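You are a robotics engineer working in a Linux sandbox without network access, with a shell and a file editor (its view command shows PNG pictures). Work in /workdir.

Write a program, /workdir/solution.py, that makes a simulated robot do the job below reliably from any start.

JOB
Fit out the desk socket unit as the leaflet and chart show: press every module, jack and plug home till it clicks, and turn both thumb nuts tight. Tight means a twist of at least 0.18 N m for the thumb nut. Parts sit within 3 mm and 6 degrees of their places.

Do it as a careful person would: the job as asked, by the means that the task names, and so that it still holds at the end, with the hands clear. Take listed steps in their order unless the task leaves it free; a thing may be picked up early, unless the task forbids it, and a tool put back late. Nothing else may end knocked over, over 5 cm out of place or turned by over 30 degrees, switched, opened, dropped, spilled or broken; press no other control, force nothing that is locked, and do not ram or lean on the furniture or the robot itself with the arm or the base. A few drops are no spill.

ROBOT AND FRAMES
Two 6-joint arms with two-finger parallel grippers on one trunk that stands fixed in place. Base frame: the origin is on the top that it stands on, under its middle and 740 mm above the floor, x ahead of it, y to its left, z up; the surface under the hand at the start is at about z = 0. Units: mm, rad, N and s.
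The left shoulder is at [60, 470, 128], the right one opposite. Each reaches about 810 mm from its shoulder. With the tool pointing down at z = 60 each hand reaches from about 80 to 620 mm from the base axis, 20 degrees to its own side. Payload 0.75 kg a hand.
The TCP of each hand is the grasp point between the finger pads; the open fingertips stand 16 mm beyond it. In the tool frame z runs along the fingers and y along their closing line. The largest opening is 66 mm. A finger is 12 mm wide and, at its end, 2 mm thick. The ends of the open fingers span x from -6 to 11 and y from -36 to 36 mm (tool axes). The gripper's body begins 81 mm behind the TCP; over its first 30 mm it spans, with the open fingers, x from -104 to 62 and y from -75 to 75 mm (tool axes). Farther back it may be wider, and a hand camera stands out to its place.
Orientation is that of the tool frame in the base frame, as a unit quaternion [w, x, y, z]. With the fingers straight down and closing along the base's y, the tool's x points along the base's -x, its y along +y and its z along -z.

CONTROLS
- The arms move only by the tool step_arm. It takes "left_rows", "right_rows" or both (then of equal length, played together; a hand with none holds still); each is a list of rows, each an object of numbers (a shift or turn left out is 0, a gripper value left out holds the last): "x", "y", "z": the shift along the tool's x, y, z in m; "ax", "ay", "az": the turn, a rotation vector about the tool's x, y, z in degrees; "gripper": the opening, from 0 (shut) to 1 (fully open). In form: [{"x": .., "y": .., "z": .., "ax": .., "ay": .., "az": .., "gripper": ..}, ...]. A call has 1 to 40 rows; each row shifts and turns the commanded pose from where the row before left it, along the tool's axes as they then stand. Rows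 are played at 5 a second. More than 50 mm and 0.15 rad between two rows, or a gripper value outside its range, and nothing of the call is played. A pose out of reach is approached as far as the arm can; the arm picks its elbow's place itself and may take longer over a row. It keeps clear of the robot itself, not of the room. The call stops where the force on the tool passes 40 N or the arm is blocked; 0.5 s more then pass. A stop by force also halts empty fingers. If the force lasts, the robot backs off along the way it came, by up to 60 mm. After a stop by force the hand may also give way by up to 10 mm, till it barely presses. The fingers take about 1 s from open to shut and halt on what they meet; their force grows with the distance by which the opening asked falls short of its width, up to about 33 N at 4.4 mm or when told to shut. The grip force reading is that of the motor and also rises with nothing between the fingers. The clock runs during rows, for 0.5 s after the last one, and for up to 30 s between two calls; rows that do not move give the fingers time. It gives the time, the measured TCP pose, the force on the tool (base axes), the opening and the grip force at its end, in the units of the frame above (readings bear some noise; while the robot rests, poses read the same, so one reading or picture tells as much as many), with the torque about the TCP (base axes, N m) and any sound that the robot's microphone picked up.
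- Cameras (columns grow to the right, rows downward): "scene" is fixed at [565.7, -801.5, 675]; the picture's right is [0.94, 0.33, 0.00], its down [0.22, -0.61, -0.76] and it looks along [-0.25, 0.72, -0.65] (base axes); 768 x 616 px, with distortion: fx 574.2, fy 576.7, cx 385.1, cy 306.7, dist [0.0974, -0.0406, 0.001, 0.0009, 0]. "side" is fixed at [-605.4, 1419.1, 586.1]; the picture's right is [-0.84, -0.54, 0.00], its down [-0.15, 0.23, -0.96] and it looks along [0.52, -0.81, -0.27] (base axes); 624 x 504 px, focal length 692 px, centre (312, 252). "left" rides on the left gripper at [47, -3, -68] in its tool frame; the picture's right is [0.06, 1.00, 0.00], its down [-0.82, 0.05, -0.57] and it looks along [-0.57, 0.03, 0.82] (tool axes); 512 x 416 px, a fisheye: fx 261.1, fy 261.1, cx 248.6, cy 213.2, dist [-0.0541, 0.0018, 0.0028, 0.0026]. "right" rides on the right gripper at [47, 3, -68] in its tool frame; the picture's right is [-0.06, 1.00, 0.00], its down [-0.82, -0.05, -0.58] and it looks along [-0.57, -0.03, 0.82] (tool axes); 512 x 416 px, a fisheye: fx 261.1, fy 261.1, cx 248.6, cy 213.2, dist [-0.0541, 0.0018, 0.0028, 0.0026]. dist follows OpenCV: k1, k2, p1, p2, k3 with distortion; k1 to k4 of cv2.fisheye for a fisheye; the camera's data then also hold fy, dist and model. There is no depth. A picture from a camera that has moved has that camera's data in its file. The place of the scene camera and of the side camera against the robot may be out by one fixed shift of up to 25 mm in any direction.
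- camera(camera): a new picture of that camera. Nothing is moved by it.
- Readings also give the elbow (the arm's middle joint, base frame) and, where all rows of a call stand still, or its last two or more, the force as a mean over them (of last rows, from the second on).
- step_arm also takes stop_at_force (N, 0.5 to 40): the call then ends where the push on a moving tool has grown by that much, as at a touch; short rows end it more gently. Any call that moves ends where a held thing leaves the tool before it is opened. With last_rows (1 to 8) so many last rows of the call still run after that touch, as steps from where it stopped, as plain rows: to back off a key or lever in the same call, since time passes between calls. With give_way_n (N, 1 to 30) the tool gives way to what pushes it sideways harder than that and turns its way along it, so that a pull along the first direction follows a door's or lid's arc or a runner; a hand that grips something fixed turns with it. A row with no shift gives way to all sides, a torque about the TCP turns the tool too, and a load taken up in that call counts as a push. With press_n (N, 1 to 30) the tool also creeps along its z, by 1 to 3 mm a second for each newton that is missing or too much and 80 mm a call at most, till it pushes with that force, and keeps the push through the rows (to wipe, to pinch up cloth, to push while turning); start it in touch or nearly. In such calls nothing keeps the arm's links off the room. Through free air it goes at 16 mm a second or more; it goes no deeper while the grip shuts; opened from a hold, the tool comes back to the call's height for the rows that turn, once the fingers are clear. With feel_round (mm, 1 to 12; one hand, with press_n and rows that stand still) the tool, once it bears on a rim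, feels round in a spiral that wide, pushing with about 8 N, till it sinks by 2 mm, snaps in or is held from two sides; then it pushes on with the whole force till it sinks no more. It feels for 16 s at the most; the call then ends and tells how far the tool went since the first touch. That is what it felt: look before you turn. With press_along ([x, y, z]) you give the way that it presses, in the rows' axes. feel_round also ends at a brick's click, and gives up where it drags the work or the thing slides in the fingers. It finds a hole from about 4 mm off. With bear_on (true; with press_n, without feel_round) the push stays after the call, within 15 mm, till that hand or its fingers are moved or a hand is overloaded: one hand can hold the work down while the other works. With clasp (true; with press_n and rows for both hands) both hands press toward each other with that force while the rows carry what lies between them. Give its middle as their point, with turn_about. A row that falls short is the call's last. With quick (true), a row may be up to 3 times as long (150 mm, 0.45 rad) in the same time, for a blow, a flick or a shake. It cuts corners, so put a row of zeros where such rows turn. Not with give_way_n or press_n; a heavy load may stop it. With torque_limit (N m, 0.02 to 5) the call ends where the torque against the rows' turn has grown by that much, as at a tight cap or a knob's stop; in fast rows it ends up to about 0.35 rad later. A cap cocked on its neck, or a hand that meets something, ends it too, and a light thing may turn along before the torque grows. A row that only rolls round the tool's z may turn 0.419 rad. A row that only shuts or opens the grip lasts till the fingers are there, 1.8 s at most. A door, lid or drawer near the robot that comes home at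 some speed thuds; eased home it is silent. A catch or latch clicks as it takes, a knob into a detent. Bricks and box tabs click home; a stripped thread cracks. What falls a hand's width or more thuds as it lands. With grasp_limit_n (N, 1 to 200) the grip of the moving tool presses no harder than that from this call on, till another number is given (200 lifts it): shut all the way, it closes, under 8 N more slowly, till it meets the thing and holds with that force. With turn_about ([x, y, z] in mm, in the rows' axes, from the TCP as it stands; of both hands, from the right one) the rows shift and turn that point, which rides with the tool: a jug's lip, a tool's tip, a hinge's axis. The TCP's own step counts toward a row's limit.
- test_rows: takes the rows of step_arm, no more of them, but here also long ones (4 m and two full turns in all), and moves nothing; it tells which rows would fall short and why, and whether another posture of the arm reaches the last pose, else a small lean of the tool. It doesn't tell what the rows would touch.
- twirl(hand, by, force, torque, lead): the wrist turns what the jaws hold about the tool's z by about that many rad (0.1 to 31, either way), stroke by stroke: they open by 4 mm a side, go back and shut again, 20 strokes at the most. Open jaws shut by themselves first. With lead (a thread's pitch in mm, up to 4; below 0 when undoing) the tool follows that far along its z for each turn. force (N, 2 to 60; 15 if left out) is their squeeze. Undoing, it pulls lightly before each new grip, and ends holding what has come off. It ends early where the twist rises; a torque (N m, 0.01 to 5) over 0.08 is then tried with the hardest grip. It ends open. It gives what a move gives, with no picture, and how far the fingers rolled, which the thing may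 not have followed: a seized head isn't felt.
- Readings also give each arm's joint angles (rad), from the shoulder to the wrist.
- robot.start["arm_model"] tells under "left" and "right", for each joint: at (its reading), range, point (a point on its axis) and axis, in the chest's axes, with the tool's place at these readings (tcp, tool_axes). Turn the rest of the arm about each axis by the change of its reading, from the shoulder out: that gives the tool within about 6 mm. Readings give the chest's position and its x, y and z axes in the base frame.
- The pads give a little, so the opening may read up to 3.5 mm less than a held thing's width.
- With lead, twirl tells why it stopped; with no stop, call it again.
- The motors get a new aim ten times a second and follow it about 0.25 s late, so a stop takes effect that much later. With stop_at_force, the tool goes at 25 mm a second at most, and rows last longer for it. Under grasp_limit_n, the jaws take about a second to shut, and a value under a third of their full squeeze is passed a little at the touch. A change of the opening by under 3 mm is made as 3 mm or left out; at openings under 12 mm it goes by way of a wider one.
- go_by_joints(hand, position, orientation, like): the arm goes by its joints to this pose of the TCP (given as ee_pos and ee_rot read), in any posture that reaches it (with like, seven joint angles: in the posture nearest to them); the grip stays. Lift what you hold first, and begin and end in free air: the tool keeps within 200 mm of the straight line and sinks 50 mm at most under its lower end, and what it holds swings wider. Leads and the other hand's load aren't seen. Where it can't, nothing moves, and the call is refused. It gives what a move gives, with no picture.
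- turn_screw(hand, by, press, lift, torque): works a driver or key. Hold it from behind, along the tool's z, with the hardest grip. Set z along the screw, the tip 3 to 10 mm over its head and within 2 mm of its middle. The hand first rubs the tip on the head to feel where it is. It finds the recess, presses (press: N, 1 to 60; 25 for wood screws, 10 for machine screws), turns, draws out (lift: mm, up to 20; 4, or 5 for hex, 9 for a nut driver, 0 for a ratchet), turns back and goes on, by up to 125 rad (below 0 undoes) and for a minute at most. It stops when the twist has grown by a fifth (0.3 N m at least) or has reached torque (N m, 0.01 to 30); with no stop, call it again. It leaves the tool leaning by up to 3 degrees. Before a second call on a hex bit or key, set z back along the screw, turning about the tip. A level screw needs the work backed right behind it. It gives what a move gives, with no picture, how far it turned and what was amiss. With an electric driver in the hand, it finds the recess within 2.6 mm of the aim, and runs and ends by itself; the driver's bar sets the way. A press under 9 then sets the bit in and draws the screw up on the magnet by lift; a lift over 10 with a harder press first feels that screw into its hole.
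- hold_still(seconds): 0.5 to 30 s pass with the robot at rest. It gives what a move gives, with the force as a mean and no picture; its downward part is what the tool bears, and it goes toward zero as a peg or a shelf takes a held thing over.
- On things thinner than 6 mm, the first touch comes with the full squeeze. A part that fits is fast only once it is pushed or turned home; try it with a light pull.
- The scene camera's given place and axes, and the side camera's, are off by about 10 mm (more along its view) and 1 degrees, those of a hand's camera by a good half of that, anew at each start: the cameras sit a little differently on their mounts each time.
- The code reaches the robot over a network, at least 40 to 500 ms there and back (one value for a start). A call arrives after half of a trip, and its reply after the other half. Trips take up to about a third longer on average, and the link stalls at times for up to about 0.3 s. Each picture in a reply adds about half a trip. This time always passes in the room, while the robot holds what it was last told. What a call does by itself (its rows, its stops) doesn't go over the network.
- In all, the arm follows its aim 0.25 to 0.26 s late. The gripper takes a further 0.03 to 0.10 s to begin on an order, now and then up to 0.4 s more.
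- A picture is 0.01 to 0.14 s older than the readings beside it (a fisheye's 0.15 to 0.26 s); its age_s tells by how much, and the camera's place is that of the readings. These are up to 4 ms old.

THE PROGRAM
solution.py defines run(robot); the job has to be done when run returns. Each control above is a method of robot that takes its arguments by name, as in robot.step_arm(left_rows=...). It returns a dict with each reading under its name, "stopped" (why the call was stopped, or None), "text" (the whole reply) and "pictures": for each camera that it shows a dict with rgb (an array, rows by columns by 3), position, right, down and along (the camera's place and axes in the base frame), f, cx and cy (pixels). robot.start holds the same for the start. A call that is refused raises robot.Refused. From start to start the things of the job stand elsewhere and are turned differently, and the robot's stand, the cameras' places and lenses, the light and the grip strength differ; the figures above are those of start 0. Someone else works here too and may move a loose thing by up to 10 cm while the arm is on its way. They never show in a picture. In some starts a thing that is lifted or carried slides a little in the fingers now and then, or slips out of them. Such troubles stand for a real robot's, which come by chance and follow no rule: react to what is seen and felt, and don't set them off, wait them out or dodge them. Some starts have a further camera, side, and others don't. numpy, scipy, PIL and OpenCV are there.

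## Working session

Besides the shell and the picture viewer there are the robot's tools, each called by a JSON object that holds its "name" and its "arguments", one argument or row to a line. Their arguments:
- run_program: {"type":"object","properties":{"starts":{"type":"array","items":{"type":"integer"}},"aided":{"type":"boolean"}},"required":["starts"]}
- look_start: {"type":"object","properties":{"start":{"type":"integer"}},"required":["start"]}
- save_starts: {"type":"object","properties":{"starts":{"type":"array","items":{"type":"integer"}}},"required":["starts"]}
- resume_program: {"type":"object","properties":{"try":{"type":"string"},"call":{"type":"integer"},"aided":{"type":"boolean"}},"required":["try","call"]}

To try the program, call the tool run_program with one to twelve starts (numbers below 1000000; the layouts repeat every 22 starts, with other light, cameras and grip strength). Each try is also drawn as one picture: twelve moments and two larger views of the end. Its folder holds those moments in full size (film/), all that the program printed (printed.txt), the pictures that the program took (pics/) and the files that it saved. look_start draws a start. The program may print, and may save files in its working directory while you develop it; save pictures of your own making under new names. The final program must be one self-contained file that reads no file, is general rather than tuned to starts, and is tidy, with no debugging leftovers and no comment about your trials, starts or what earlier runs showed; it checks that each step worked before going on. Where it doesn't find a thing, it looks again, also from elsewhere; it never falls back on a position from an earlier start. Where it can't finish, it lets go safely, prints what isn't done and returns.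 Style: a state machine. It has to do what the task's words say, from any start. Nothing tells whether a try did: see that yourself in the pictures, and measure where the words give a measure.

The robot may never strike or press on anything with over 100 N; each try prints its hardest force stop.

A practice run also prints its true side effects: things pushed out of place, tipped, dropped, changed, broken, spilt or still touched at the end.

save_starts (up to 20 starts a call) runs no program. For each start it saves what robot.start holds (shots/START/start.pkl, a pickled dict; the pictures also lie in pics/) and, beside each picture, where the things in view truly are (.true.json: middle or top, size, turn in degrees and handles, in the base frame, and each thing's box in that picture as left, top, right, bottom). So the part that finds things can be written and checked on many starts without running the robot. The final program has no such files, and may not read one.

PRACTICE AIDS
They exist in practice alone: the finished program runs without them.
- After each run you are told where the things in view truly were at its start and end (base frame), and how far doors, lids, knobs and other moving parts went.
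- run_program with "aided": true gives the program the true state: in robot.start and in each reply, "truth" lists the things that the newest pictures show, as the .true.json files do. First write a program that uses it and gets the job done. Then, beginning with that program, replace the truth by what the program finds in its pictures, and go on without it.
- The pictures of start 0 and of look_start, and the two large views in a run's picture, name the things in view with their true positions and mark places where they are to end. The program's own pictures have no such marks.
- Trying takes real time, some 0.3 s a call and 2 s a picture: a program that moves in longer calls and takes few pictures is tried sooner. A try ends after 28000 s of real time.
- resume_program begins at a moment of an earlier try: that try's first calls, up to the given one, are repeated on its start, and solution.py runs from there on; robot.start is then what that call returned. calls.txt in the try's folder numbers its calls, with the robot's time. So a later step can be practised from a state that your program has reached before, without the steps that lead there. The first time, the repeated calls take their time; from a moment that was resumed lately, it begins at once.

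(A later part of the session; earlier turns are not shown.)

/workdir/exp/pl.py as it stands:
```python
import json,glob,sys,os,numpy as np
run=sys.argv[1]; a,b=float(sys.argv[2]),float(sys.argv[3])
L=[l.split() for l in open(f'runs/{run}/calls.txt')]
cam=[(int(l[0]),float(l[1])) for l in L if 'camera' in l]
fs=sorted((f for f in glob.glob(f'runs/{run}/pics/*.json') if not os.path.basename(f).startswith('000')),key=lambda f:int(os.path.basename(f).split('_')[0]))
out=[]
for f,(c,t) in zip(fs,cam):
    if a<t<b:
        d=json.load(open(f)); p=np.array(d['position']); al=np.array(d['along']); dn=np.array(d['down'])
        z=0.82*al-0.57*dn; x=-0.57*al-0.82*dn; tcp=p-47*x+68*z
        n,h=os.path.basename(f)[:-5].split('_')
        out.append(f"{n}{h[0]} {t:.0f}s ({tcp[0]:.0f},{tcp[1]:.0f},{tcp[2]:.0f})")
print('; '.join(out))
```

{"name": "run_program", "arguments": {
  "starts": [124,125,126,127,128,129,130,131,132,133,134,135]
}}

```text
start 124: the program ran to its end; ended at 2801 s after 1242 calls; force stops 0; side effects: none; picture: runs/045_start124/film.png
truly, at the start (base frame, mm): top frame middle [445.0, -15.0, 17.0], turned -90.0 degrees; switch module middle [303.0, -496.0, 24.0], turned -64.0 degrees; socket module middle [391.0, 333.0, 21.0], turned -116.0 degrees; socket module middle [93.0, -290.0, 21.0], turned 73.0 degrees; charging module middle [71.0, 181.0, 21.0], turned -129.0 degrees; jack carrier middle [483.0, -293.0, 21.0], turned -91.0 degrees; jack carrier middle [315.0, 279.0, 21.0], turned -6.0 degrees; blank module middle [261.0, 375.0, 21.0], turned 128.0 degrees; network jack middle [457.0, 275.0, 9.0], turned 54.0 degrees; video jack middle [509.0, 62.0, 9.0], turned -89.0 degrees; network jack middle [146.0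, 205.0, 9.0], turned 157.0 degrees; audio jack middle [298.0, 29.0, 9.0], turned -83.0 degrees; memory stick middle [235.0, 5.0, 40.0], turned -90.0 degrees; receiver dongle middle [174.0, -269.0, 4.0], turned 97.0 degrees; video dongle middle [235.0, -95.0, 50.0], turned -90.0 degrees; phone charger middle [172.0, -131.0, 12.0], turned -7.0 degrees
truly, at the end (base frame, mm): top frame middle [345.0, -15.0, 43.0], turned -90.0 degrees; switch module middle [345.0, 129.0, 32.0], turned -90.0 degrees; socket module middle [345.0, 81.0, 29.0], turned 90.0 degrees; socket module middle [345.0, 33.0, 29.0], turned 90.0 degrees; charging module middle [345.0, -15.0, 29.0], turned -90.0 degrees; jack carrier middle [345.0, -63.0, 29.0], turned -90.0 degrees; jack carrier middle [345.0, -111.0, 29.0], turned -90.0 degrees; blank module middle [345.0, -159.0, 29.0], turned -90.0 degrees; network jack middle [357.0, -111.0, 47.0], turned 90.0 degrees; video jack middle [357.0, -63.0, 47.0], turned 90.0 degrees; network jack middle [334.0, -111.0, 47.0], turned -90.0 degrees; audio jack middle [334.0, -63.0, 47.0], turned 90.0 degrees; memory stick middle [356.0, -14.0, 66.0], turned 90.0 degrees; receiver dongle middle [334.0, -15.0, 57.0], turned 92.0 degrees; video dongle middle [357.0, -62.0, 87.0], turned -90.0 degrees; phone charger middle [345.0, 82.0, 63.0], turned -90.0 degrees
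207 s, insert charging module: it does not go in
275 s, insert charging module: it does not go in
1844 s, set_frame top frame: a thing left the fingers
Every part has clicked home and both thumb nuts are tight.

start 125: the program ran to its end; ended at 2376 s after 1103 calls; force stops 0; side effects: none; picture: runs/045_start125/film.png
truly, at the start (base frame, mm): top frame middle [445.0, -65.0, 17.0], turned -90.0 degrees; switch module middle [193.0, -541.0, 24.0], turned -16.0 degrees; socket module middle [99.0, 16.0, 21.0], turned -129.0 degrees; socket module middle [301.0, -392.0, 21.0], turned -8.0 degrees; charging module middle [415.0, 252.0, 21.0], turned 61.0 degrees; jack carrier middle [401.0, -373.0, 21.0], turned -2.0 degrees; jack carrier middle [300.0, 185.0, 21.0], turned -33.0 degrees; blank module middle [296.0, 267.0, 21.0], turned 120.0 degrees; network jack middle [289.0, 343.0, 9.0], turned -149.0 degrees; video jack middle [430.0, 190.0, 9.0], turned 45.0 degrees; network jack middle [170.0, 92.0, 9.0], turned 28.0 degrees; audio jack middle [391.0, 60.0, 9.0], turned -172.0 degrees; memory stick middle [235.0, -45.0, 40.0], turned -90.0 degrees; receiver dongle middle [395.0, -218.0, 4.0], turned 1.0 degrees; video dongle middle [235.0, -145.0, 50.0], turned -90.0 degrees; phone charger middle [314.0, -505.0, 12.0], turned -62.0 degrees
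truly, at the end (base frame, mm): top frame middle [345.0, -65.0, 43.0], turned -90.0 degrees; switch module middle [345.0, 79.0, 32.0], turned -90.0 degrees; socket module middle [345.0, 31.0, 29.0], turned 90.0 degrees; socket module middle [345.0, -17.0, 29.0], turned 90.0 degrees; charging module middle [345.0, -65.0, 29.0], turned -90.0 degrees; jack carrier middle [345.0, -113.0, 29.0], turned -90.0 degrees; jack carrier middle [345.0, -161.0, 29.0], turned -90.0 degrees; blank module middle [345.0, -209.0, 29.0], turned 180.0 degrees; network jack middle [357.0, -161.0, 47.0], turned -90.0 degrees; video jack middle [357.0, -113.0, 47.0], turned 90.0 degrees; network jack middle [334.0, -161.0, 47.0], turned -89.0 degrees; audio jack middle [334.0, -113.0, 47.0], turned -90.0 degrees; memory stick middle [356.0, -65.0, 66.0], turned 90.0 degrees; receiver dongle middle [334.0, -64.0, 57.0], turned -89.0 degrees; video dongle middle [356.0, -113.0, 87.0], turned 90.0 degrees; phone charger middle [345.0, 31.0, 63.0], turned -90.0 degrees
Every part has clicked home and both thumb nuts are tight.

start 126: the program ran to its end; ended at 1573 s after 747 calls; force stops 0; side effects: none; picture: runs/045_start126/film.png
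truly, at the start (base frame, mm): top frame middle [395.0, 35.0, 17.0], turned -90.0 degrees; switch module middle [45.0, -121.0, 24.0], turned 76.0 degrees; socket module middle [261.0, 482.0, 21.0], turned 140.0 degrees; socket module middle [131.0, -287.0, 21.0], turned -150.0 degrees; charging module middle [248.0, 360.0, 21.0], turned 19.0 degrees; jack carrier middle [235.0, -350.0, 21.0], turned -178.0 degrees; jack carrier middle [360.0, 410.0, 21.0], turned -120.0 degrees; blank module middle [72.0, 304.0, 21.0], turned -164.0 degrees; network jack middle [108.0, 97.0, 9.0], turned 156.0 degrees; video jack middle [251.0, 287.0, 9.0], turned -83.0 degrees; network jack middle [106.0, 14.0, 9.0], turned 112.0 degrees; audio jack middle [315.0, 301.0, 9.0], turned -167.0 degrees; memory stick middle [185.0, 55.0, 40.0], turned -90.0 degrees; receiver dongle middle [152.0, 189.0, 4.0], turned 21.0 degrees; video dongle middle [185.0, -45.0, 50.0], turned -90.0 degrees; phone charger middle [242.0, 25.0, 12.0], turned 173.0 degrees
truly, at the end (base frame, mm): top frame middle [395.0, 35.0, 17.0], turned -90.0 degrees; switch module middle [293.0, 182.0, 56.0], turned -91.0 degrees; socket module middle [295.0, 131.0, 29.0], turned 0.0 degrees; socket module middle [295.0, 83.0, 29.0], turned 90.0 degrees; charging module middle [295.0, 35.0, 29.0], turned -90.0 degrees; jack carrier middle [295.0, -13.0, 29.0], turned 90.0 degrees; jack carrier middle [295.0, -61.0, 29.0], turned 90.0 degrees; blank module middle [295.0, -109.0, 29.0], turned -180.0 degrees; network jack middle [108.0, 97.0, 9.0], turned 156.0 degrees; video jack middle [251.0, 287.0, 9.0], turned -83.0 degrees; network jack middle [106.0, 14.0, 9.0], turned 112.0 degrees; audio jack middle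 [315.0, 301.0, 9.0], turned -167.0 degrees; memory stick middle [185.0, 55.0, 40.0], turned -90.0 degrees; receiver dongle middle [152.0, 189.0, 4.0], turned 21.0 degrees; video dongle middle [185.0, -45.0, 50.0], turned -90.0 degrees; phone charger middle [242.0, 25.0, 12.0], turned 173.0 degrees
ach
1138 s, take switch: a move was cut short: out of reach
1152 s, take switch: a move was cut short: out of reach
1165 s, take switch: a move was cut short: out of reach
1172 s, approach switch: a move was cut short: out of reach
1180 s, approach switch: a move was cut short: out of reach
1187 s, approach switch: a move was cut short: out of reach
1198 s, take switch: a move was cut short: out of reach
1205 s, approach switch: a move was cut short: out of reach
1216 s, take switch: a move was cut short: out of reach
1226 s, take switch: a move was cut short: out of reach
1236 s, take switch: a move was cut short: out of reach
1247 s, take switch: a move was cut short: out of reach
1261 s, take switch: a move was cut short: out of reach
1275 s, take switch: a move was cut short: out of reach
1285 s, take switch: a move was cut short: out of reach
1296 s, take switch: a move was cut short: out of reach
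1307 s, take switch: a move was cut short: out of reach
1315 s, approach switch: a move was cut short: out of reach
1326 s, take switch: a move was cut short: out of reach
1335 s, approach switch: a move was cut short: out of reach
1348 s, take switch: a move was cut short: out of reach
1361 s, take switch: a move was cut short: out of reach
1373 s, take switch: a move was cut short: out of reach
1383 s, take switch: a move was cut short: out of reach
1398 s, take switch: a move was cut short: out of reach
1408 s, take switch: a move was cut short: out of reach
1418 s, take switch: a move was cut short: out of reach
1427 s, take switch: a move was cut short: out of reach
1440 s, take switch: a move was cut short: out of reach
1451 s, take switch: a move was cut short: out of reach
1459 s, approach switch: a move was cut short: out of reach
1469 s, take switch: a move was cut short: out of reach
1480 s, take switch: a move was cut short: out of reach
1490 s, take switch: a move was cut short: out of reach
1500 s, take switch: a move was cut short: out of reach
1511 s, take switch: a move was cut short: out of reach
1522 s, take switch: a move was cut short: out of reach
1532 s, take switch: a move was cut short: out of reach
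1542 s, take switch: a move was cut short: out of reach
1555 s, take switch: a move was cut short: out of reach
1566 s, take switch: a move was cut short: out of reach
Not done: switch, purple jack, green jack, yellow jack, orange jack, top frame, left thumb nut, right thumb nut, safety plug, charger, receiver, memory stick, video dongle

start 127: the program ran to its end; ended at 2827 s after 1167 calls; force stops 0; side effects: none; picture: runs/045_start127/film.png
truly, at the start (base frame, mm): top frame middle [445.0, -15.0, 17.0], turned -90.0 degrees; switch module middle [125.0, 46.0, 24.0], turned 24.0 degrees; socket module middle [217.0, 429.0, 21.0], turned -175.0 degrees; socket module middle [34.0, -98.0, 21.0], turned 20.0 degrees; charging module middle [406.0, 245.0, 21.0], turned -68.0 degrees; jack carrier middle [272.0, -454.0, 21.0], turned -138.0 degrees; jack carrier middle [146.0, 147.0, 21.0], turned -154.0 degrees; blank module middle [426.0, 325.0, 21.0], turned 155.0 degrees; network jack middle [156.0, 260.0, 9.0], turned -138.0 degrees; video jack middle [389.0, 175.0, 9.0], turned -7.0 degrees; network jack middle [76.0, 256.0, 9.0], turned -78.0 degrees; audio jack middle [279.0, 244.0, 9.0], turned 30.0 degrees; memory stick middle [235.0, 5.0, 40.0], turned -90.0 degrees; receiver dongle middle [268.0, -7.0, 4.0], turned 34.0 degrees; video dongle middle [235.0, -95.0, 50.0], turned -90.0 degrees; phone charger middle [281.0, -80.0, 12.0], turned 179.0 degrees
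truly, at the end (base frame, mm): top frame middle [345.0, -15.0, 43.0], turned -90.0 degrees; switch module middle [345.0, 129.0, 32.0], turned -90.0 degrees; socket module middle [345.0, 81.0, 29.0], turned -90.0 degrees; socket module middle [345.0, 33.0, 29.0], turned 89.0 degrees; charging module middle [345.0, -15.0, 29.0], turned -90.0 degrees; jack carrier middle [345.0, -63.0, 29.0], turned -90.0 degrees; jack carrier middle [345.0, -111.0, 29.0], turned -90.0 degrees; blank module middle [345.0, -159.0, 29.0], turned -179.0 degrees; network jack middle [356.0, -111.0, 47.0], turned -90.0 degrees; video jack middle [357.0, -63.0, 47.0], turned 90.0 degrees; network jack middle [333.0, -111.0, 47.0], turned 90.0 degrees; audio jack middle [334.0, -63.0, 47.0], turned 90.0 degrees; memory stick middle [357.0, -16.0, 66.0], turned 90.0 degrees; receiver dongle middle [333.0, -15.0, 57.0], turned 89.0 degrees; video dongle middle [356.0, -63.0, 87.0], turned -90.0 degrees; phone charger middle [345.0, 81.0, 63.0], turned 90.0 degrees
177 s, take red socket: a move was cut short: out of reach
190 s, take red socket: a move was cut short: out of reach
2189 s, insert charger: it does not go in
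2297 s, drag receiver: no clear way
2299 s, drag receiver: no clear way
Every part has clicked home and both thumb nuts are tight.

start 128: the program ran to its end; ended at 2452 s after 1190 calls; force stops 0; side effects: none; picture: runs/045_start128/film.png
truly, at the start (base frame, mm): top frame middle [445.0, -15.0, 17.0], turned -90.0 degrees; switch module middle [379.0, -412.0, 24.0], turned -62.0 degrees; socket module middle [226.0, 316.0, 21.0], turned -4.0 degrees; socket module middle [499.0, -315.0, 21.0], turned -79.0 degrees; charging module middle [330.0, 282.0, 21.0], turned 44.0 degrees; jack carrier middle [135.0, -189.0, 21.0], turned 105.0 degrees; jack carrier middle [169.0, 43.0, 21.0], turned -131.0 degrees; blank module middle [433.0, 291.0, 21.0], turned 56.0 degrees; network jack middle [150.0, -94.0, 9.0], turned 102.0 degrees; video jack middle [387.0, 174.0, 9.0], turned 6.0 degrees; network jack middle [152.0, 264.0, 9.0], turned 93.0 degrees; audio jack middle [318.0, -238.0, 9.0], turned -100.0 degrees; memory stick middle [235.0, 5.0, 40.0], turned -90.0 degrees; receiver dongle middle [286.0, -3.0, 4.0], turned 57.0 degrees; video dongle middle [235.0, -95.0, 50.0], turned -90.0 degrees; phone charger middle [282.0, -350.0, 12.0], turned -107.0 degrees
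truly, at the end (base frame, mm): top frame middle [345.0, -15.0, 43.0], turned -90.0 degrees; switch module middle [345.0, 129.0, 32.0], turned -90.0 degrees; socket module middle [345.0, 81.0, 29.0], turned -90.0 degrees; socket module middle [345.0, 33.0, 29.0], turned -90.0 degrees; charging module middle [345.0, -15.0, 29.0], turned -90.0 degrees; jack carrier middle [345.0, -63.0, 29.0], turned -90.0 degrees; jack carrier middle [345.0, -111.0, 29.0], turned -90.0 degrees; blank module middle [345.0, -159.0, 29.0], turned -90.0 degrees; network jack middle [357.0, -111.0, 47.0], turned 90.0 degrees; video jack middle [357.0, -63.0, 47.0], turned 90.0 degrees; network jack middle [334.0, -111.0, 47.0], turned -90.0 degrees; audio jack middle [334.0, -63.0, 47.0], turned -90.0 degrees; memory stick middle [355.0, -15.0, 66.0], turned -91.0 degrees; receiver dongle middle [334.0, -15.0, 57.0], turned -90.0 degrees; video dongle middle [356.0, -63.0, 87.0], turned -90.0 degrees; phone charger middle [345.0, 82.0, 63.0], turned -90.0 degrees
2256 s, insert receiver: it does not go in
Every part has clicked home and both thumb nuts are tight.

start 129: the program ran to its end; ended at 2773 s after 1193 calls; force stops 0; side effects: none; picture: runs/045_start129/film.png
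truly, at the start (base frame, mm): top frame middle [445.0, -15.0, 17.0], turned -90.0 degrees; switch module middle [209.0, -433.0, 24.0], turned -150.0 degrees; socket module middle [112.0, 60.0, 21.0], turned -110.0 degrees; socket module middle [362.0, -364.0, 21.0], turned -87.0 degrees; charging module middle [181.0, 192.0, 21.0], turned -82.0 degrees; jack carrier middle [300.0, -436.0, 21.0], turned 149.0 degrees; jack carrier middle [273.0, 282.0, 21.0], turned 101.0 degrees; blank module middle [401.0, 363.0, 21.0], turned 19.0 degrees; network jack middle [275.0, -10.0, 9.0], turned 63.0 degrees; video jack middle [171.0, 320.0, 9.0], turned -15.0 degrees; network jack middle [158.0, -106.0, 9.0], turned 161.0 degrees; audio jack middle [268.0, 350.0, 9.0], turned 22.0 degrees; memory stick middle [235.0, 5.0, 40.0], turned -90.0 degrees; receiver dongle middle [488.0, -248.0, 4.0], turned -63.0 degrees; video dongle middle [235.0, -95.0, 50.0], turned -90.0 degrees; phone charger middle [193.0, 96.0, 12.0], turned -9.0 degrees
truly, at the end (base frame, mm): top frame middle [345.0, -14.0, 43.0], turned -90.0 degrees; switch module middle [345.0, 129.0, 32.0], turned 90.0 degrees; socket module middle [345.0, 81.0, 29.0], turned 90.0 degrees; socket module middle [345.0, 33.0, 29.0], turned 90.0 degrees; charging module middle [345.0, -15.0, 29.0], turned -90.0 degrees; jack carrier middle [345.0, -63.0, 29.0], turned -90.0 degrees; jack carrier middle [345.0, -111.0, 29.0], turned -90.0 degrees; blank module middle [345.0, -159.0, 29.0], turned 90.0 degrees; network jack middle [357.0, -111.0, 47.0], turned -89.0 degrees; video jack middle [357.0, -63.0, 47.0], turned -90.0 degrees; network jack middle [334.0, -111.0, 47.0], turned 90.0 degrees; audio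 jack middle [334.0, -63.0, 47.0], turned 90.0 degrees; memory stick middle [357.0, -16.0, 66.0], turned -89.0 degrees; receiver dongle middle [333.0, -15.0, 57.0], turned -91.0 degrees; video dongle middle [357.0, -62.0, 87.0], turned -89.0 degrees; phone charger middle [345.0, 82.0, 63.0], turned 90.0 degrees
1908 s, take right thumb nut: a thing left the fingers
2380 s, insert charger: it does not go in
Every part has clicked home and both thumb nuts are tight.

start 130: the program ran to its end; ended at 2929 s after 1349 calls; force stops 0; side effects: none; picture: runs/045_start130/film.png
truly, at the start (base frame, mm): top frame middle [445.0, -15.0, 17.0], turned -90.0 degrees; switch module middle [275.0, -150.0, 24.0], turned 86.0 degrees; socket module middle [156.0, 203.0, 21.0], turned -164.0 degrees; socket module middle [387.0, -274.0, 21.0], turned 25.0 degrees; charging module middle [380.0, 309.0, 21.0], turned -80.0 degrees; jack carrier middle [303.0, -466.0, 21.0], turned 144.0 degrees; jack carrier middle [481.0, 265.0, 21.0], turned 23.0 degrees; blank module middle [417.0, 385.0, 21.0], turned 126.0 degrees; network jack middle [266.0, 402.0, 9.0], turned -39.0 degrees; video jack middle [203.0, -11.0, 9.0], turned 155.0 degrees; network jack middle [266.0, 94.0, 9.0], turned 147.0 degrees; audio jack middle [277.0, 257.0, 9.0], turned 112.0 degrees; memory stick middle [235.0, 5.0, 40.0], turned -90.0 degrees; receiver dongle middle [161.0, 3.0, 4.0], turned -131.0 degrees; video dongle middle [235.0, -95.0, 50.0], turned -90.0 degrees; phone charger middle [139.0, 83.0, 12.0], turned -60.0 degrees
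truly, at the end (base frame, mm): top frame middle [345.0, -14.0, 43.0], turned -90.0 degrees; switch module middle [345.0, 129.0, 32.0], turned 90.0 degrees; socket module middle [345.0, 81.0, 29.0], turned 90.0 degrees; socket module middle [345.0, 33.0, 29.0], turned -90.0 degrees; charging module middle [345.0, -15.0, 29.0], turned -90.0 degrees; jack carrier middle [345.0, -63.0, 29.0], turned -90.0 degrees; jack carrier middle [345.0, -111.0, 29.0], turned -90.0 degrees; blank module middle [345.0, -159.0, 29.0], turned -180.0 degrees; network jack middle [357.0, -111.0, 47.0], turned 91.0 degrees; video jack middle [357.0, -63.0, 47.0], turned 90.0 degrees; network jack middle [334.0, -111.0, 47.0], turned -90.0 degrees; audio jack middle [334.0, -63.0, 47.0], turned 89.0 degrees; memory stick middle [357.0, -14.0, 66.0], turned -90.0 degrees; receiver dongle middle [333.0, -15.0, 57.0], turned -90.0 degrees; video dongle middle [356.0, -64.0, 87.0], turned 89.0 degrees; phone charger middle [345.0, 82.0, 63.0], turned -90.0 degrees
Every part has clicked home and both thumb nuts are tight.

start 131: the program ran to its end; ended at 2542 s after 1149 calls; force stops 0; side effects: none; picture: runs/045_start131/film.png
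truly, at the start (base frame, mm): top frame middle [395.0, 35.0, 17.0], turned -90.0 degrees; switch module middle [246.0, -412.0, 24.0], turned -90.0 degrees; socket module middle [88.0, 319.0, 21.0], turned 54.0 degrees; socket module middle [7.0, -305.0, 21.0], turned 167.0 degrees; charging module middle [320.0, 339.0, 21.0], turned -39.0 degrees; jack carrier middle [104.0, -169.0, 21.0], turned -171.0 degrees; jack carrier middle [192.0, 398.0, 21.0], turned -110.0 degrees; blank module middle [276.0, 415.0, 21.0], turned 2.0 degrees; network jack middle [284.0, 271.0, 9.0], turned -105.0 degrees; video jack middle [192.0, 323.0, 9.0], turned 159.0 degrees; network jack middle [122.0, -84.0, 9.0], turned -98.0 degrees; audio jack middle [323.0, 254.0, 9.0], turned 111.0 degrees; memory stick middle [185.0, 55.0, 40.0], turned -90.0 degrees; receiver dongle middle [130.0, 113.0, 4.0], turned -98.0 degrees; video dongle middle [185.0, -45.0, 50.0], turned -90.0 degrees; phone charger middle [352.0, -317.0, 12.0], turned -102.0 degrees
truly, at the end (base frame, mm): top frame middle [295.0, 36.0, 43.0], turned -90.0 degrees; switch module middle [295.0, 179.0, 32.0], turned 90.0 degrees; socket module middle [295.0, 131.0, 29.0], turned 90.0 degrees; socket module middle [295.0, 83.0, 29.0], turned 90.0 degrees; charging module middle [295.0, 35.0, 29.0], turned -90.0 degrees; jack carrier middle [295.0, -13.0, 29.0], turned -90.0 degrees; jack carrier middle [295.0, -61.0, 29.0], turned -90.0 degrees; blank module middle [295.0, -109.0, 29.0], turned 90.0 degrees; network jack middle [307.0, -61.0, 47.0], turned 90.0 degrees; video jack middle [307.0, -13.0, 47.0], turned 90.0 degrees; network jack middle [284.0, -61.0, 47.0], turned -90.0 degrees; audio jack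 middle [284.0, -13.0, 47.0], turned 90.0 degrees; memory stick middle [307.0, 36.0, 66.0], turned 89.0 degrees; receiver dongle middle [283.0, 36.0, 57.0], turned 90.0 degrees; video dongle middle [306.0, -13.0, 87.0], turned 89.0 degrees; phone charger middle [295.0, 131.0, 63.0], turned 90.0 degrees
220 s, approach red socket: it is no longer there
328 s, set_down white socket: a thing left the fingers
Every part has clicked home and both thumb nuts are tight.

start 132: the program ran to its end; ended at 2159 s after 1034 calls; force stops 0; side effects: none; picture: runs/045_start132/film.png
truly, at the start (base frame, mm): top frame middle [445.0, -15.0, 17.0], turned -90.0 degrees; switch module middle [444.0, -270.0, 24.0], turned -92.0 degrees; socket module middle [434.0, 233.0, 21.0], turned 162.0 degrees; socket module middle [464.0, -457.0, 21.0], turned 51.0 degrees; charging module middle [73.0, 151.0, 21.0], turned -139.0 degrees; jack carrier middle [453.0, -371.0, 21.0], turned -135.0 degrees; jack carrier middle [415.0, 333.0, 21.0], turned 125.0 degrees; blank module middle [104.0, 253.0, 21.0], turned -152.0 degrees; network jack middle [339.0, 371.0, 9.0], turned 66.0 degrees; video jack middle [292.0, 197.0, 9.0], turned 101.0 degrees; network jack middle [198.0, 174.0, 9.0], turned 64.0 degrees; audio jack middle [142.0, -95.0, 9.0], turned -145.0 degrees; memory stick middle [235.0, 5.0, 40.0], turned -90.0 degrees; receiver dongle middle [283.0, -248.0, 4.0], turned 116.0 degrees; video dongle middle [235.0, -95.0, 50.0], turned -90.0 degrees; phone charger middle [322.0, -352.0, 12.0], turned 32.0 degrees
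truly, at the end (base frame, mm): top frame middle [345.0, -15.0, 43.0], turned -90.0 degrees; switch module middle [345.0, 129.0, 32.0], turned -90.0 degrees; socket module middle [345.0, 81.0, 29.0], turned 90.0 degrees; socket module middle [345.0, 33.0, 29.0], turned 90.0 degrees; charging module middle [345.0, -15.0, 29.0], turned -90.0 degrees; jack carrier middle [345.0, -63.0, 29.0], turned -90.0 degrees; jack carrier middle [345.0, -111.0, 29.0], turned -90.0 degrees; blank module middle [345.0, -159.0, 29.0], turned 90.0 degrees; network jack middle [356.0, -111.0, 47.0], turned -90.0 degrees; video jack middle [357.0, -63.0, 47.0], turned 90.0 degrees; network jack middle [333.0, -111.0, 47.0], turned -90.0 degrees; audio jack middle [334.0, -63.0, 47.0], turned -90.0 degrees; memory stick middle [356.0, -16.0, 66.0], turned 89.0 degrees; receiver dongle middle [333.0, -15.0, 57.0], turned -90.0 degrees; video dongle middle [357.0, -63.0, 87.0], turned 90.0 degrees; phone charger middle [345.0, 81.0, 64.0], turned 90.0 degrees
2094 s, insert video dongle: it does not go in
Every part has clicked home and both thumb nuts are tight.

start 133: the program ran to its end; ended at 2701 s after 1112 calls; force stops 0; side effects: none; picture: runs/045_start133/film.png
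truly, at the start (base frame, mm): top frame middle [445.0, -15.0, 17.0], turned -90.0 degrees; switch module middle [256.0, -467.0, 24.0], turned -109.0 degrees; socket module middle [293.0, 339.0, 21.0], turned 134.0 degrees; socket module middle [353.0, -507.0, 21.0], turned -53.0 degrees; charging module middle [428.0, 439.0, 21.0], turned 77.0 degrees; jack carrier middle [276.0, -346.0, 21.0], turned -108.0 degrees; jack carrier middle [327.0, 461.0, 21.0], turned 166.0 degrees; blank module middle [423.0, 232.0, 21.0], turned -6.0 degrees; network jack middle [177.0, 63.0, 9.0], turned 136.0 degrees; video jack middle [277.0, -36.0, 9.0], turned 76.0 degrees; network jack middle [272.0, 150.0, 9.0], turned 83.0 degrees; audio jack middle [118.0, 223.0, 9.0], turned -25.0 degrees; memory stick middle [235.0, 5.0, 40.0], turned -90.0 degrees; receiver dongle middle [347.0, -101.0, 8.0], turned 92.0 degrees; video dongle middle [235.0, -95.0, 50.0], turned -90.0 degrees; phone charger middle [432.0, -380.0, 12.0], turned 113.0 degrees
truly, at the end (base frame, mm): top frame middle [345.0, -15.0, 43.0], turned -90.0 degrees; switch module middle [345.0, 129.0, 32.0], turned 90.0 degrees; socket module middle [345.0, 81.0, 29.0], turned -90.0 degrees; socket module middle [345.0, 33.0, 29.0], turned -90.0 degrees; charging module middle [345.0, -15.0, 29.0], turned -90.0 degrees; jack carrier middle [345.0, -63.0, 29.0], turned -90.0 degrees; jack carrier middle [345.0, -111.0, 29.0], turned -90.0 degrees; blank module middle [345.0, -159.0, 29.0], turned -90.0 degrees; network jack middle [357.0, -111.0, 47.0], turned -90.0 degrees; video jack middle [357.0, -63.0, 47.0], turned -90.0 degrees; network jack middle [334.0, -111.0, 47.0], turned 89.0 degrees; audio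 jack middle [334.0, -63.0, 47.0], turned -90.0 degrees; memory stick middle [356.0, -15.0, 66.0], turned 89.0 degrees; receiver dongle middle [334.0, -15.0, 57.0], turned -90.0 degrees; video dongle middle [356.0, -63.0, 87.0], turned 90.0 degrees; phone charger middle [345.0, 81.0, 63.0], turned -90.0 degrees
482 s, insert white socket: it does not go in
Every part has clicked home and both thumb nuts are tight.

start 134: the program ran to its end; ended at 2734 s after 1241 calls; force stops 0; side effects: none; picture: runs/045_start134/film.png
truly, at the start (base frame, mm): top frame middle [445.0, -65.0, 17.0], turned -90.0 degrees; switch module middle [453.0, -329.0, 24.0], turned 98.0 degrees; socket module middle [128.0, -15.0, 21.0], turned 114.0 degrees; socket module middle [388.0, -411.0, 21.0], turned 61.0 degrees; charging module middle [375.0, 389.0, 21.0], turned 123.0 degrees; jack carrier middle [131.0, -112.0, 21.0], turned 145.0 degrees; jack carrier middle [280.0, 206.0, 21.0], turned -116.0 degrees; blank module middle [372.0, 241.0, 21.0], turned -116.0 degrees; network jack middle [413.0, 170.0, 9.0], turned 171.0 degrees; video jack middle [472.0, 182.0, 9.0], turned 157.0 degrees; network jack middle [89.0, 203.0, 9.0], turned 144.0 degrees; audio jack middle [208.0, 276.0, 9.0], turned 131.0 degrees; memory stick middle [235.0, -45.0, 40.0], turned -90.0 degrees; receiver dongle middle [400.0, -340.0, 4.0], turned -178.0 degrees; video dongle middle [235.0, -145.0, 50.0], turned -90.0 degrees; phone charger middle [282.0, -15.0, 23.0], turned 90.0 degrees
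truly, at the end (base frame, mm): top frame middle [345.0, -65.0, 43.0], turned -90.0 degrees; switch module middle [345.0, 79.0, 32.0], turned -90.0 degrees; socket module middle [345.0, 31.0, 29.0], turned -90.0 degrees; socket module middle [345.0, -17.0, 29.0], turned 90.0 degrees; charging module middle [345.0, -65.0, 29.0], turned -90.0 degrees; jack carrier middle [345.0, -113.0, 29.0], turned -90.0 degrees; jack carrier middle [345.0, -161.0, 29.0], turned -90.0 degrees; blank module middle [345.0, -209.0, 29.0], turned 0.0 degrees; network jack middle [357.0, -161.0, 47.0], turned -90.0 degrees; video jack middle [357.0, -113.0, 47.0], turned 90.0 degrees; network jack middle [334.0, -161.0, 47.0], turned 90.0 degrees; audio jack middle [334.0, -113.0, 47.0], turned -90.0 degrees; memory stick middle [357.0, -64.0, 66.0], turned 90.0 degrees; receiver dongle middle [334.0, -65.0, 57.0], turned -90.0 degrees; video dongle middle [357.0, -113.0, 87.0], turned -91.0 degrees; phone charger middle [345.0, 32.0, 63.0], turned 90.0 degrees
178 s, approach white socket: it is no longer there
359 s, insert black carrier: it does not go in
410 s, insert black carrier: it does not go in
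768 s, insert charging module: it does not go in
2077 s, insert right thumb nut: it does not go in
2411 s, take receiver: the fingers did not shut on it as they should
Every part has clicked home and both thumb nuts are tight.

start 135: the program ran to its end; ended at 2661 s after 1105 calls; force stops 0; side effects: none; picture: runs/045_start135/film.png
truly, at the start (base frame, mm): top frame middle [445.0, -65.0, 17.0], turned -90.0 degrees; switch module middle [369.0, -565.0, 24.0], turned -47.0 degrees; socket module middle [465.0, 399.0, 21.0], turned 112.0 degrees; socket module middle [307.0, -375.0, 21.0], turned 132.0 degrees; charging module middle [260.0, 279.0, 21.0], turned -81.0 degrees; jack carrier middle [77.0, -275.0, 21.0], turned -177.0 degrees; jack carrier middle [357.0, 282.0, 21.0], turned -20.0 degrees; blank module middle [391.0, 399.0, 21.0], turned 88.0 degrees; network jack middle [308.0, 189.0, 9.0], turned 78.0 degrees; video jack middle [136.0, -102.0, 9.0], turned 175.0 degrees; network jack middle [482.0, 193.0, 9.0], turned 168.0 degrees; audio jack middle [418.0, 200.0, 9.0], turned -78.0 degrees; memory stick middle [235.0, -45.0, 40.0], turned -90.0 degrees; receiver dongle middle [158.0, 216.0, 4.0], turned -26.0 degrees; video dongle middle [235.0, -145.0, 50.0], turned -90.0 degrees; phone charger middle [292.0, 26.0, 12.0], turned -7.0 degrees
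truly, at the end (base frame, mm): top frame middle [345.0, -65.0, 43.0], turned -90.0 degrees; switch module middle [345.0, 79.0, 32.0], turned 90.0 degrees; socket module middle [345.0, 31.0, 29.0], turned 90.0 degrees; socket module middle [345.0, -17.0, 29.0], turned 90.0 degrees; charging module middle [345.0, -65.0, 29.0], turned -90.0 degrees; jack carrier middle [345.0, -113.0, 29.0], turned -90.0 degrees; jack carrier middle [345.0, -161.0, 29.0], turned -90.0 degrees; blank module middle [345.0, -209.0, 29.0], turned 0.0 degrees; network jack middle [356.0, -161.0, 47.0], turned 90.0 degrees; video jack middle [357.0, -113.0, 47.0], turned 90.0 degrees; network jack middle [334.0, -161.0, 47.0], turned -90.0 degrees; audio jack middle [334.0, -113.0, 47.0], turned 90.0 degrees; memory stick middle [356.0, -65.0, 66.0], turned -90.0 degrees; receiver dongle middle [333.0, -65.0, 57.0], turned -90.0 degrees; video dongle middle [355.0, -114.0, 87.0], turned 90.0 degrees; phone charger middle [345.0, 32.0, 63.0], turned -90.0 degrees
699 s, insert switch: it does not go in
Every part has clicked home and both thumb nuts are tight.
```

```bash
cd /workdir; cp solution.py old/solution_GOOD_045.py; head -24 runs/045_start126/printed.txt; python exp/pl.py 045_start126 135 1200 | fold -w 200
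```

```text
258 s, insert blank module: it does not go in
307 s, approach blank module: it is no longer there
396 s, insert blank module: it does not go in
666 s, take white socket: a thing left the fingers
693 s, take white socket: a thing left the fingers
922 s, insert switch: a thing left the fingers
1016 s, seek switch: a move was cut short: out of reach
1023 s, approach switch: a move was cut short: out of reach
1036 s, take switch: a move was cut short: out of reach
1043 s, approach switch: it is no longer there
1069 s, seek switch: a move was cut short: out of reach
1076 s, approach switch: a move was cut short: out of reach
1084 s, approach switch: a move was cut short: out of reach
1094 s, take switch: a move was cut short: out of reach
1108 s, take switch: a move was cut short: out of reach
1119 s, take switch: a move was cut short: out of reach
1126 s, approach switch: a move was cut short: out of reach
1138 s, take switch: a move was cut short: out of reach
1152 s, take switch: a move was cut short: out of reach
1165 s, take switch: a move was cut short: out of reach
1172 s, approach switch: a move was cut short: out of reach
1180 s, approach switch: a move was cut short: out of reach
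1187 s, approach switch: a move was cut short: out of reach
1198 s, take switch: a move was cut short: out of reach
083r 142s (136,-276,106); 086r 145s (136,-280,70); 091r 152s (131,-283,113); 095r 160s (294,71,102); 106r 187s (293,62,87); 111l 197s (94,291,100); 114l 200s (90,294,64); 119l 206s (84,300,108); 122r 
214s (334,20,176); 123l 215s (327,84,128); 129l 229s (296,-88,96); 139l 255s (294,-83,56); 146r 271s (333,21,175); 147l 271s (328,81,128); 150l 284s (216,-36,94); 161r 307s (239,-42,105); 166r 314s (2
48,-42,124); 170l 323s (237,-39,73); 173r 336s (219,-42,106); 176r 339s (219,-42,71); 181r 346s (218,-43,112); 185r 353s (292,-108,104); 193r 394s (291,-105,87); 200l 408s (342,81,157); 201r 409s (312
,17,142); 207r 420s (292,-116,102); 213r 431s (293,-122,89); 216r 436s (230,-350,106); 219r 439s (231,-352,71); 224r 446s (232,-352,112); 228r 453s (296,-17,104); 232l 461s (343,83,155); 233r 462s (31
2,19,140); 239r 477s (288,-17,109); 249r 502s (288,-18,96); 253l 513s (253,363,104); 256l 516s (253,363,69); 260l 522s (252,364,110); 265l 529s (297,35,101); 274l 574s (298,35,59); 277l 579s (297,37,9
0); 281l 585s (303,36,98); 289l 597s (302,37,97); 292l 603s (360,406,106); 295l 606s (361,409,71); 299l 613s (362,411,113); 304l 622s (297,-59,102); 313l 648s (297,-48,86); 317l 656s (265,479,105); 32
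0l 659s (265,479,71); 328l 672s (272,468,131); 330l 678s (262,477,76); 332l 684s (261,487,106); 335l 687s (260,487,70); 344l 701s (265,497,128); 346l 707s (262,488,76); 348l 717s (298,553,87); 350l 72
4s (298,530,90); 353l 730s (290,536,89); 356l 733s (290,536,55); 361l 741s (291,536,97); 363l 748s (328,62,133); 365r 752s (306,5,210); 368r 755s (317,26,181); 374r 765s (324,38,165); 380r 776s (296,1
23,104); 389r 799s (299,107,85); 392r 807s (64,-126,106); 395r 810s (63,-123,70); 400r 816s (52,-122,114); 402r 820s (113,-163,104); 410r 840s (115,-148,106); 413r 844s (111,-149,72); 417r 850s (104,-
157,116); 419r 854s (241,-39,108); 429l 876s (244,-36,103); 432l 879s (246,-36,67); 436l 886s (246,-36,109); 440l 894s (298,177,104); 445r 905s (332,21,177); 446l 905s (328,81,128); 451l 919s (297,176
,106); 457l 928s (292,166,130); 459l 935s (309,188,107); 462l 961s (307,205,107); 464l 968s (299,188,108); 466l 1001s (238,303,121); 477l 1030s (116,357,96); 485l 1043s (131,369,98); 486l 1044s (131,3
69,98); 491l 1052s (137,357,122); 493l 1057s (98,276,125); 508l 1092s (119,364,96); 515l 1102s (131,370,98); 523l 1116s (130,370,98); 535l 1134s (119,365,96); 536l 1135s (119,365,96); 543l 1146s (131,
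371,98); 551l 1159s (130,370,98); 572l 1195s (140,379,97)
```

```bash
cd /workdir; sed -n 1,200p src/e_rcontrol.py
```

```text
# ---------------------------------------------------------------- moving the arms

class Trouble(Exception):
    """A step did not go as it should."""


def friction(hand, q):
    """How far each joint hangs from its command, and how far it trails it when it moves (rad)."""
    load = weight_torques(*chain(hand, q))
    return (np.array([0, 2.3 + 1.9 * load[1], 8.5, 10 * load[3], 7 * load[4], 0]) / 1000,
            np.array([2.5, 3.4 + 1.25 * abs(load[1]), 7.6, 2, 2.9, 2.3]) / 1000)


STIFFNESS = np.array([60, 265, 227, 40, 60, 10.0])
EMPTY, LEEWAY = 1.8, 0.06


class Arm:
    """One arm: its readings, the command that it is believed to hold, and its load with its pose in the tool's axes."""

    def __init__(self, hand, start):
        self.hand = hand
        self.offset, self.offset_sums = np.zeros(6), (np.eye(6) * 0.02, np.zeros(6))
        self.read(start)
        self.geometry = Geometry(hand, inv(forward(hand, self.q)) @ View(start["pictures"][hand]).T)
        self.command, self.bias, self.lean, self.travelled = self.q.copy(), np.zeros((2, 6)), np.zeros(6), False
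        self.hold(None, None, 0.0)

    def hold(self, load, grasp, width):
        """Note a new, well known hold. A later view that doubts it by no more than the leeway is not believed."""
        self.load, self.held_width, self.doubt, self.leeway = load, width, 0.0, LEEWAY
        self.grasp = self.known_grasp = self.seeming_grasp = grasp

    def read(self, reply):
        """Take a reply's readings. The tool's position reads finer than the joint angles, and so sets them right."""
        angles = np.delete(reply[self.hand + "_joint angles"], 2)
        points, axes, T = chain(self.hand, angles)
        slopes = np.cross(axes, T[:3, 3] - points).T
        self.reading = forward(self.hand, angles + np.linalg.pinv(slopes) @ (reply[self.hand + "_ee_pos"] - T[:3, 3]))
        self.q = backward(self.hand, shifted(self.reading, self.offset[:3] + self.reading[:3, :3] @ self.offset[3:]))
        self.width = reply[self.hand + "_width"]
        self.squeeze, self.force, self.torque = (np.array(reply[self.hand + k]) for k in ("_finger_force", "_ft_force", "_torque"))  # dev

    def read_picture(self, view):
        """Take the finer pose that comes with a picture, and learn how the plain readings differ from it."""
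        T = view.T @ inv(self.geometry.given_mount)
        self.q = backward(self.hand, T)
        A, gap = np.c_[np.eye(3), T[:3, :3]], T[:3, 3] - self.reading[:3, 3]
        if norm(gap - A @ self.offset) < 4:
            self.offset_sums = self.offset_sums[0] + A.T @ A, self.offset_sums[1] + A.T @ gap
            self.offset = np.linalg.solve(*self.offset_sums)

    def as_read(self, q):
        """The tool's pose at some joint angles, as the plain readings would give it."""
        T = forward(self.hand, q)
        return shifted(T, -self.offset[:3] - T[:3, :3] @ self.offset[3:])

    @property
    def tool(self):
        return self.geometry.tool(self.q)

    def joints(self, T):
        q = self.geometry.joints(T)
        if np.isnan(q).any():
            raise Trouble("a pose is out of reach")
        return q

    def line(self, A, B, step=10.0):
        """Joint angles along the straight way between two tool poses."""
        d = difference(B, A)
        n = max(1, math.ceil(max(norm(d[:3]) / step, norm(d[3:]) / (step * 0.006))))
        return [self.joints(nudged(A, d * i / n)) for i in range(1, n + 1)]

    def through(self, stops):
        """Joint angles, closely spaced, from here through the stops."""
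        way = [self.q]
        for stop in stops:
            way += list(np.linspace(way[-1], stop, 2 + int(np.abs((stop - way[-1]) * (1, 1, 1, 0.5, 0.5, 0.3)).max() / 0.025))[1:])
        return np.array(way)

    def paced(self, way, gaps):
        """One set of joint angles a row along a way: slower at both ends and where the gaps to other things are small."""
        T = forward(self.hand, way)
        lengths = np.maximum(norm(np.diff(T[:, :3, 3], axis=0), axis=1) / 38, norm(np.diff(T[:, :3, :3], axis=0), axis=(1, 2)) / 0.18)
        along = np.r_[0, np.cumsum(lengths / np.clip(np.minimum(gaps[1:], gaps[:-1]) / 24, 0.25, 1) + 1e-6)]
        steps = np.r_[0.6, np.ones(max(0, math.ceil(along[-1] - 1.45))), 0.6, 0.25]
        marks = np.cumsum(steps) / steps.sum() * along[-1]
        return list(np.array([np.interp(marks, along, column) for column in way.T]).T)

    def commands(self, way):
        """The commands that make the joints follow a way despite their friction, ending with that friction relaxed."""
        self.lean, last, out = np.zeros(6), self.q, []
        for q in way:
            self.lean = np.clip(self.lean + (q - last) / 0.0015, -1, 1)
            hang, trail = friction(self.hand, q)
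            out.append(q - hang + self.bias.mean(0) + (trail + (self.bias[1] - self.bias[0]) / 2) * self.lean)
            last = q
        return out + [out[-1], last - hang + self.bias.mean(0)]

    def learn(self, goal):
        """After a slow move: note by how much each joint misses its goal when it comes from this side, and less so from the other."""
        self.bias += (goal - self.q) * np.abs(self.lean) * (0.5 + 0.25 * np.outer((-1, 1), self.lean))

    def bearing(self, point, force):
        """The command that makes the soft joints, from where they are, bear on a point with a force (N)."""
        points, axes, _ = chain(self.hand, self.q)
        return self.q - friction(self.hand, self.q)[0] + self.bias.mean(0) + np.cross(axes, point - points) @ force / 1000 / STIFFNESS

    def rows(self, commands):
        """Rows of step_arm that lead through the commands; a step too long for one row is split."""
        rows, here = [], self.as_read(self.command)
        for command in commands:
            goal = self.as_read(command)
            d = difference(goal, here)
            n = max(1, math.ceil(norm(d[:3]) / 49), math.ceil(norm(d[3:]) / 0.148))
            for _ in range(n):
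                then = nudged(here, d / n)
                step = inv(here) @ then
                rows.append(dict(zip(("x", "y", "z", "ax", "ay", "az"),
                                     np.r_[step[:3, 3] / 1000, np.degrees(log_rot(step[:3, :3]))].tolist())))
                here = then
        self.command = commands[-1] if commands else self.command
        return rows


class Body:
    """The robot's calls, with both arms' readings kept up to date."""

    def __init__(self, robot):
        self.robot = robot
        self.arms = {hand: Arm(hand, robot.start) for hand in HANDS}
        self.time, self.text, self.stopped, self.sounds, self.pictures = 0.0, "", None, [], 0
        for arm in self.arms.values():
            self.relax(arm)

    def call(self, name, **arguments):
        try:
            reply = getattr(self.robot, name)(**arguments)
        except self.robot.Refused as refusal:
            log("REFUSED", name, refusal)
            raise Trouble(f"the robot refused: {refusal}") from None
        for arm in self.arms.values():
            arm.read(reply)
        self.time, self.text, self.stopped = reply.get("t") or self.time, self.text + reply["text"], reply["stopped"]
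        self.sounds += re.findall(r"snap|pop|click", " ".join(re.findall(r"heard:(.*)", reply["text"])))

    def relax(self, arm):
        """Command an arm to stay just where it is, so that it presses on nothing and its command is known again."""
        arm.command, arm.bias, stopped = arm.q - friction(arm.hand, arm.q)[0], np.zeros((2, 6)), self.stopped
        T, arm.travelled = arm.as_read(arm.command), False
        with contextlib.suppress(Trouble):
            self.call("go_by_joints", hand=arm.hand, position=T[:3, 3].tolist(), like=np.insert(arm.q, 2, 0).tolist(),
                      orientation=np.roll(Rotation.from_matrix(T[:3, :3]).as_quat(), 1).tolist())
        self.stopped = stopped

    def play(self, commands, widths=None, **options):
        """Play each arm's commands together. Returns whether all ran to their end."""
        rows = {arm: arm.rows(own) for arm, own in commands.items()}
        count = max(map(len, rows.values()))
        for arm, own in rows.items():
            own += [{"x": 0.0} for _ in range(count - len(own))]
            if widths and arm in widths:
                own[0]["gripper"] = min(1.0, widths[arm] / OPENING)
        self.text = ""
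        for i in range(0, count, 40):
            self.call("step_arm", **{arm.hand + "_rows": own[i:i + 40] for arm, own in rows.items()}, **options)
            whole = not self.stopped and "out of reach" not in self.text
            if not whole or "press_n" in options:
                for arm in rows:
                    self.relax(arm)
            if any(arm.load and arm.width < EMPTY for arm in self.arms.values()):
                raise Trouble("a thing left the fingers")
            if not whole:
                return False
        return True

    def follow(self, ways, widths=None, slow=True):
        """Follow ways through free air. A slow move starts from a known command, and where it ends tells of the friction."""
        for arm in ways:
            if slow and arm.travelled:
                self.relax(arm)
        if not self.play({arm: arm.commands(way) for arm, way in ways.items()}, widths):
            raise Trouble(f"a move was cut short: {self.stopped or 'out of reach'}")
        for arm, way in ways.items():
            log("   off", arm.hand[0], (forward(arm.hand, arm.q) - forward(arm.hand, way[-1]))[:3, 3], arm=arm, way=way, slow=slow)
            if slow:
                arm.learn(way[-1])
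            else:
                arm.bias, arm.travelled = np.zeros((2, 6)), True

    def roll(self, arm, angle, step, **options):
        """Turn the hand about its own axis. Returns whether it went all the way."""
        count = math.ceil(abs(angle) / step)
        self.call("step_arm", **{arm.hand + "_rows": [{"az": math.degrees(angle / count)}] * count}, **options)
        arm.command = arm.command - np.eye(6)[5] * SIDE[arm.hand] * angle
        if self.stopped:
            self.relax(arm)
        return not self.stopped
```

```bash
cd /workdir; cat src/g_move.py | head -128
```

```text
# ---------------------------------------------------------------- getting about

ROOMY = 24


def park_pose(hand):
    return pose((270, 420 * SIDE[hand], 220), DOWN)


def arm_gaps(arm, q, hulls, blocks, enough=ROOMY):
    """The clearance of the hand and the forearm at each of many joint angles."""
    upper, forearm, tool = arm.geometry.rough_links(q)
    return np.minimum.reduce([clearance(hulls, tool, blocks, enough), clearance(FOREARM_HULLS, forearm, blocks, enough),
                              clearance(hulls, inv(upper) @ tool, UPPER_BLOCKS, enough)])


class Mover(Body):
    """Moves the arms round what is known of the room."""

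    def __init__(self, robot, room):
        super().__init__(robot)
        self.room = room

    def other(self, arm):
        return next(a for a in self.arms.values() if a is not arm)

    def hulls(self, arm, width=None):
        hulls = gripper_hulls(arm.width, arm.width if width is None else width)
        return hulls + shape_hulls(arm.load.shape, arm.grasp, 1.0) if arm.load else hulls

    def limbs(self, arm):
        """An arm's upper arm, forearm and hand, each as (boxes, pose, margin)."""
        upper, forearm, _ = arm.geometry.rough_links(arm.q)
        return [(UPPER_BOXES, upper, 10), (FOREARM_BOXES, forearm, 10), (gripper_boxes(arm.width), arm.tool, 3)]

    def blocks(self, arm):
        """All that is in an arm's way: the other arm too, and the height of a thing that was moved unseen."""
        other = self.other(arm)
        more = self.limbs(other) + [slab(42)]
        if other.load:
            more.append((other.load.shape.boxes, other.tool @ other.grasp, 0))
        return self.room.blocks(more=more)

    def routes(self, arm, goal):
        """Ways to the goal, from the direct one to those that go high and round."""
        def rise(T, height):
            lift = height - T[2, 3]
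            stops = arm.geometry.rough_joints(shifted(T, np.outer(np.arange(1, 5) / 4, EZ * max(lift, 0))))
            return list(stops[np.isfinite(strain(stops))]) if lift > 0 else []

        def withdrawal(T):
            stop = arm.geometry.rough_joints(T @ pose((0, 0, -45)))
            return ([stop], T @ pose((0, 0, -45))) if np.isfinite(strain(stop)) else ([], T)

        here, there, end = arm.tool, goal, arm.joints(goal)
        yield [end]
        for height in (90, 125, 170, 230):
            yield rise(here, height) + rise(there, height)[::-1] + [end]
        (out, here), (into, there) = withdrawal(here), withdrawal(there)
        middles = [[]] + [[arm.joints(pose((x, y * SIDE[arm.hand], 260), DOWN))] for x, y in ((300, 200), (300, 420), (230, 100))]
        for middle, height in itertools.product(middles, (150, 240)):
            yield out + rise(here, height) + middle + rise(there, height)[::-1] + into + [end]

    def route(self, arm, goal, width=None):
        """The rows' joint angles for the first way that is clear, or else for the clearest."""
        hulls, blocks, best = self.hulls(arm, width), self.blocks(arm), (-np.inf, None, None)
        for stops in self.routes(arm, goal):
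            way = arm.through(stops)
            gaps = arm_gaps(arm, way, hulls, blocks)
            along = np.r_[0, np.cumsum(norm(np.diff(forward(arm.hand, way)[:, :3, 3], axis=0), axis=1))]
            wanted = np.minimum(15, np.minimum(gaps[0] + 0.12 * along, gaps[-1] + 0.12 * (along[-1] - along)) - 1)
            merit = (gaps - wanted).min()
            if merit > best[0]:
                best = merit, way, gaps
            if merit >= 0:
                break
        _, way, gaps = best
        if gaps[-1] < -1 or gaps.min() < min(gaps[0] - 2, gaps[-1] - 2, 3):
            raise Trouble("no clear way")
        return arm.paced(way, gaps)

    def travel(self, arm, goal, width=None):
        self.follow({arm: self.route(arm, goal, width)}, None if width is None else {arm: width}, slow=False)

    def slide(self, arm, goal, step=7.0):
        self.follow({arm: arm.line(arm.tool, goal, step)})

    def hover(self, arm, goal, point, tolerance):
        """Slide to a pose, and again till a point that rides with the tool is within a tolerance (mm) of its place."""
        for _ in range(4):
            self.slide(arm, goal, 3)
            if norm((apply(arm.tool, point) - apply(goal, point)) * (1, 1, 0.6)) < tolerance:
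                break

    def touch(self, arm, goal):
        """Bring the fingertips lightly down on what they would meet at about a pose, and return their height."""
        self.hover(arm, lifted(goal, 4), TIP, 1.2)
        way, heights = arm.line(arm.tool, lifted(goal, -1), 1.0), []
        for depth in range(2, 8):
            self.play({arm: arm.commands(way)[:-1]})
            heights.append(apply(arm.tool, TIP)[2])
            log("  touch", depth, "%.2f" % (heights[-1] - apply(goal, TIP)[2]), arm.force)
            if heights[-1] - apply(goal, TIP)[2] + depth - 1 > 2 and len(heights) > 1 and heights[-2] - heights[-1] < 0.3:
                break
            way = [arm.joints(lifted(goal, -depth))]
        return heights[-1]

    def withdraw(self, arm, distance, way=None):
        """Go straight back, or along a given way, gently at first and as far as the arm reaches; upward where its back is not clear."""
        marks = np.r_[0, np.arange(3, min(distance, 10), 3), np.linspace(min(distance, 14), distance, 1 + int(distance // 14))]
        poses = shifted(arm.tool, np.outer(marks, -arm.tool[:3, 2] if way is None else way))
        gaps = clearance(BODY_HULLS, poses, self.room.blocks(), 3)
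        if way is None and gaps.min() < gaps[0] - 1:
            last = np.argmax(gaps < gaps[0] - 1) - 1
            poses[last:] = lifted(poses[last], marks[last:, None] - marks[last])
        count = np.isfinite(strain(arm.geometry.rough_joints(poses[1:]))).cumprod().sum()
        if count:
            self.follow({arm: [arm.joints(T) for T in poses[1:count + 1]]})

    def park(self, arm):
        if norm(arm.tool[:3, 3] - park_pose(arm.hand)[:3, 3]) > 40:
            self.travel(arm, park_pose(arm.hand))

    def grip(self, widths, squeeze=200):
        if not any(self.play({arm: [arm.command] * 4 for arm in widths}, widths, grasp_limit_n=squeeze) for _ in range(2)):
            raise Trouble(f"the fingers were stopped: {self.stopped}")
```

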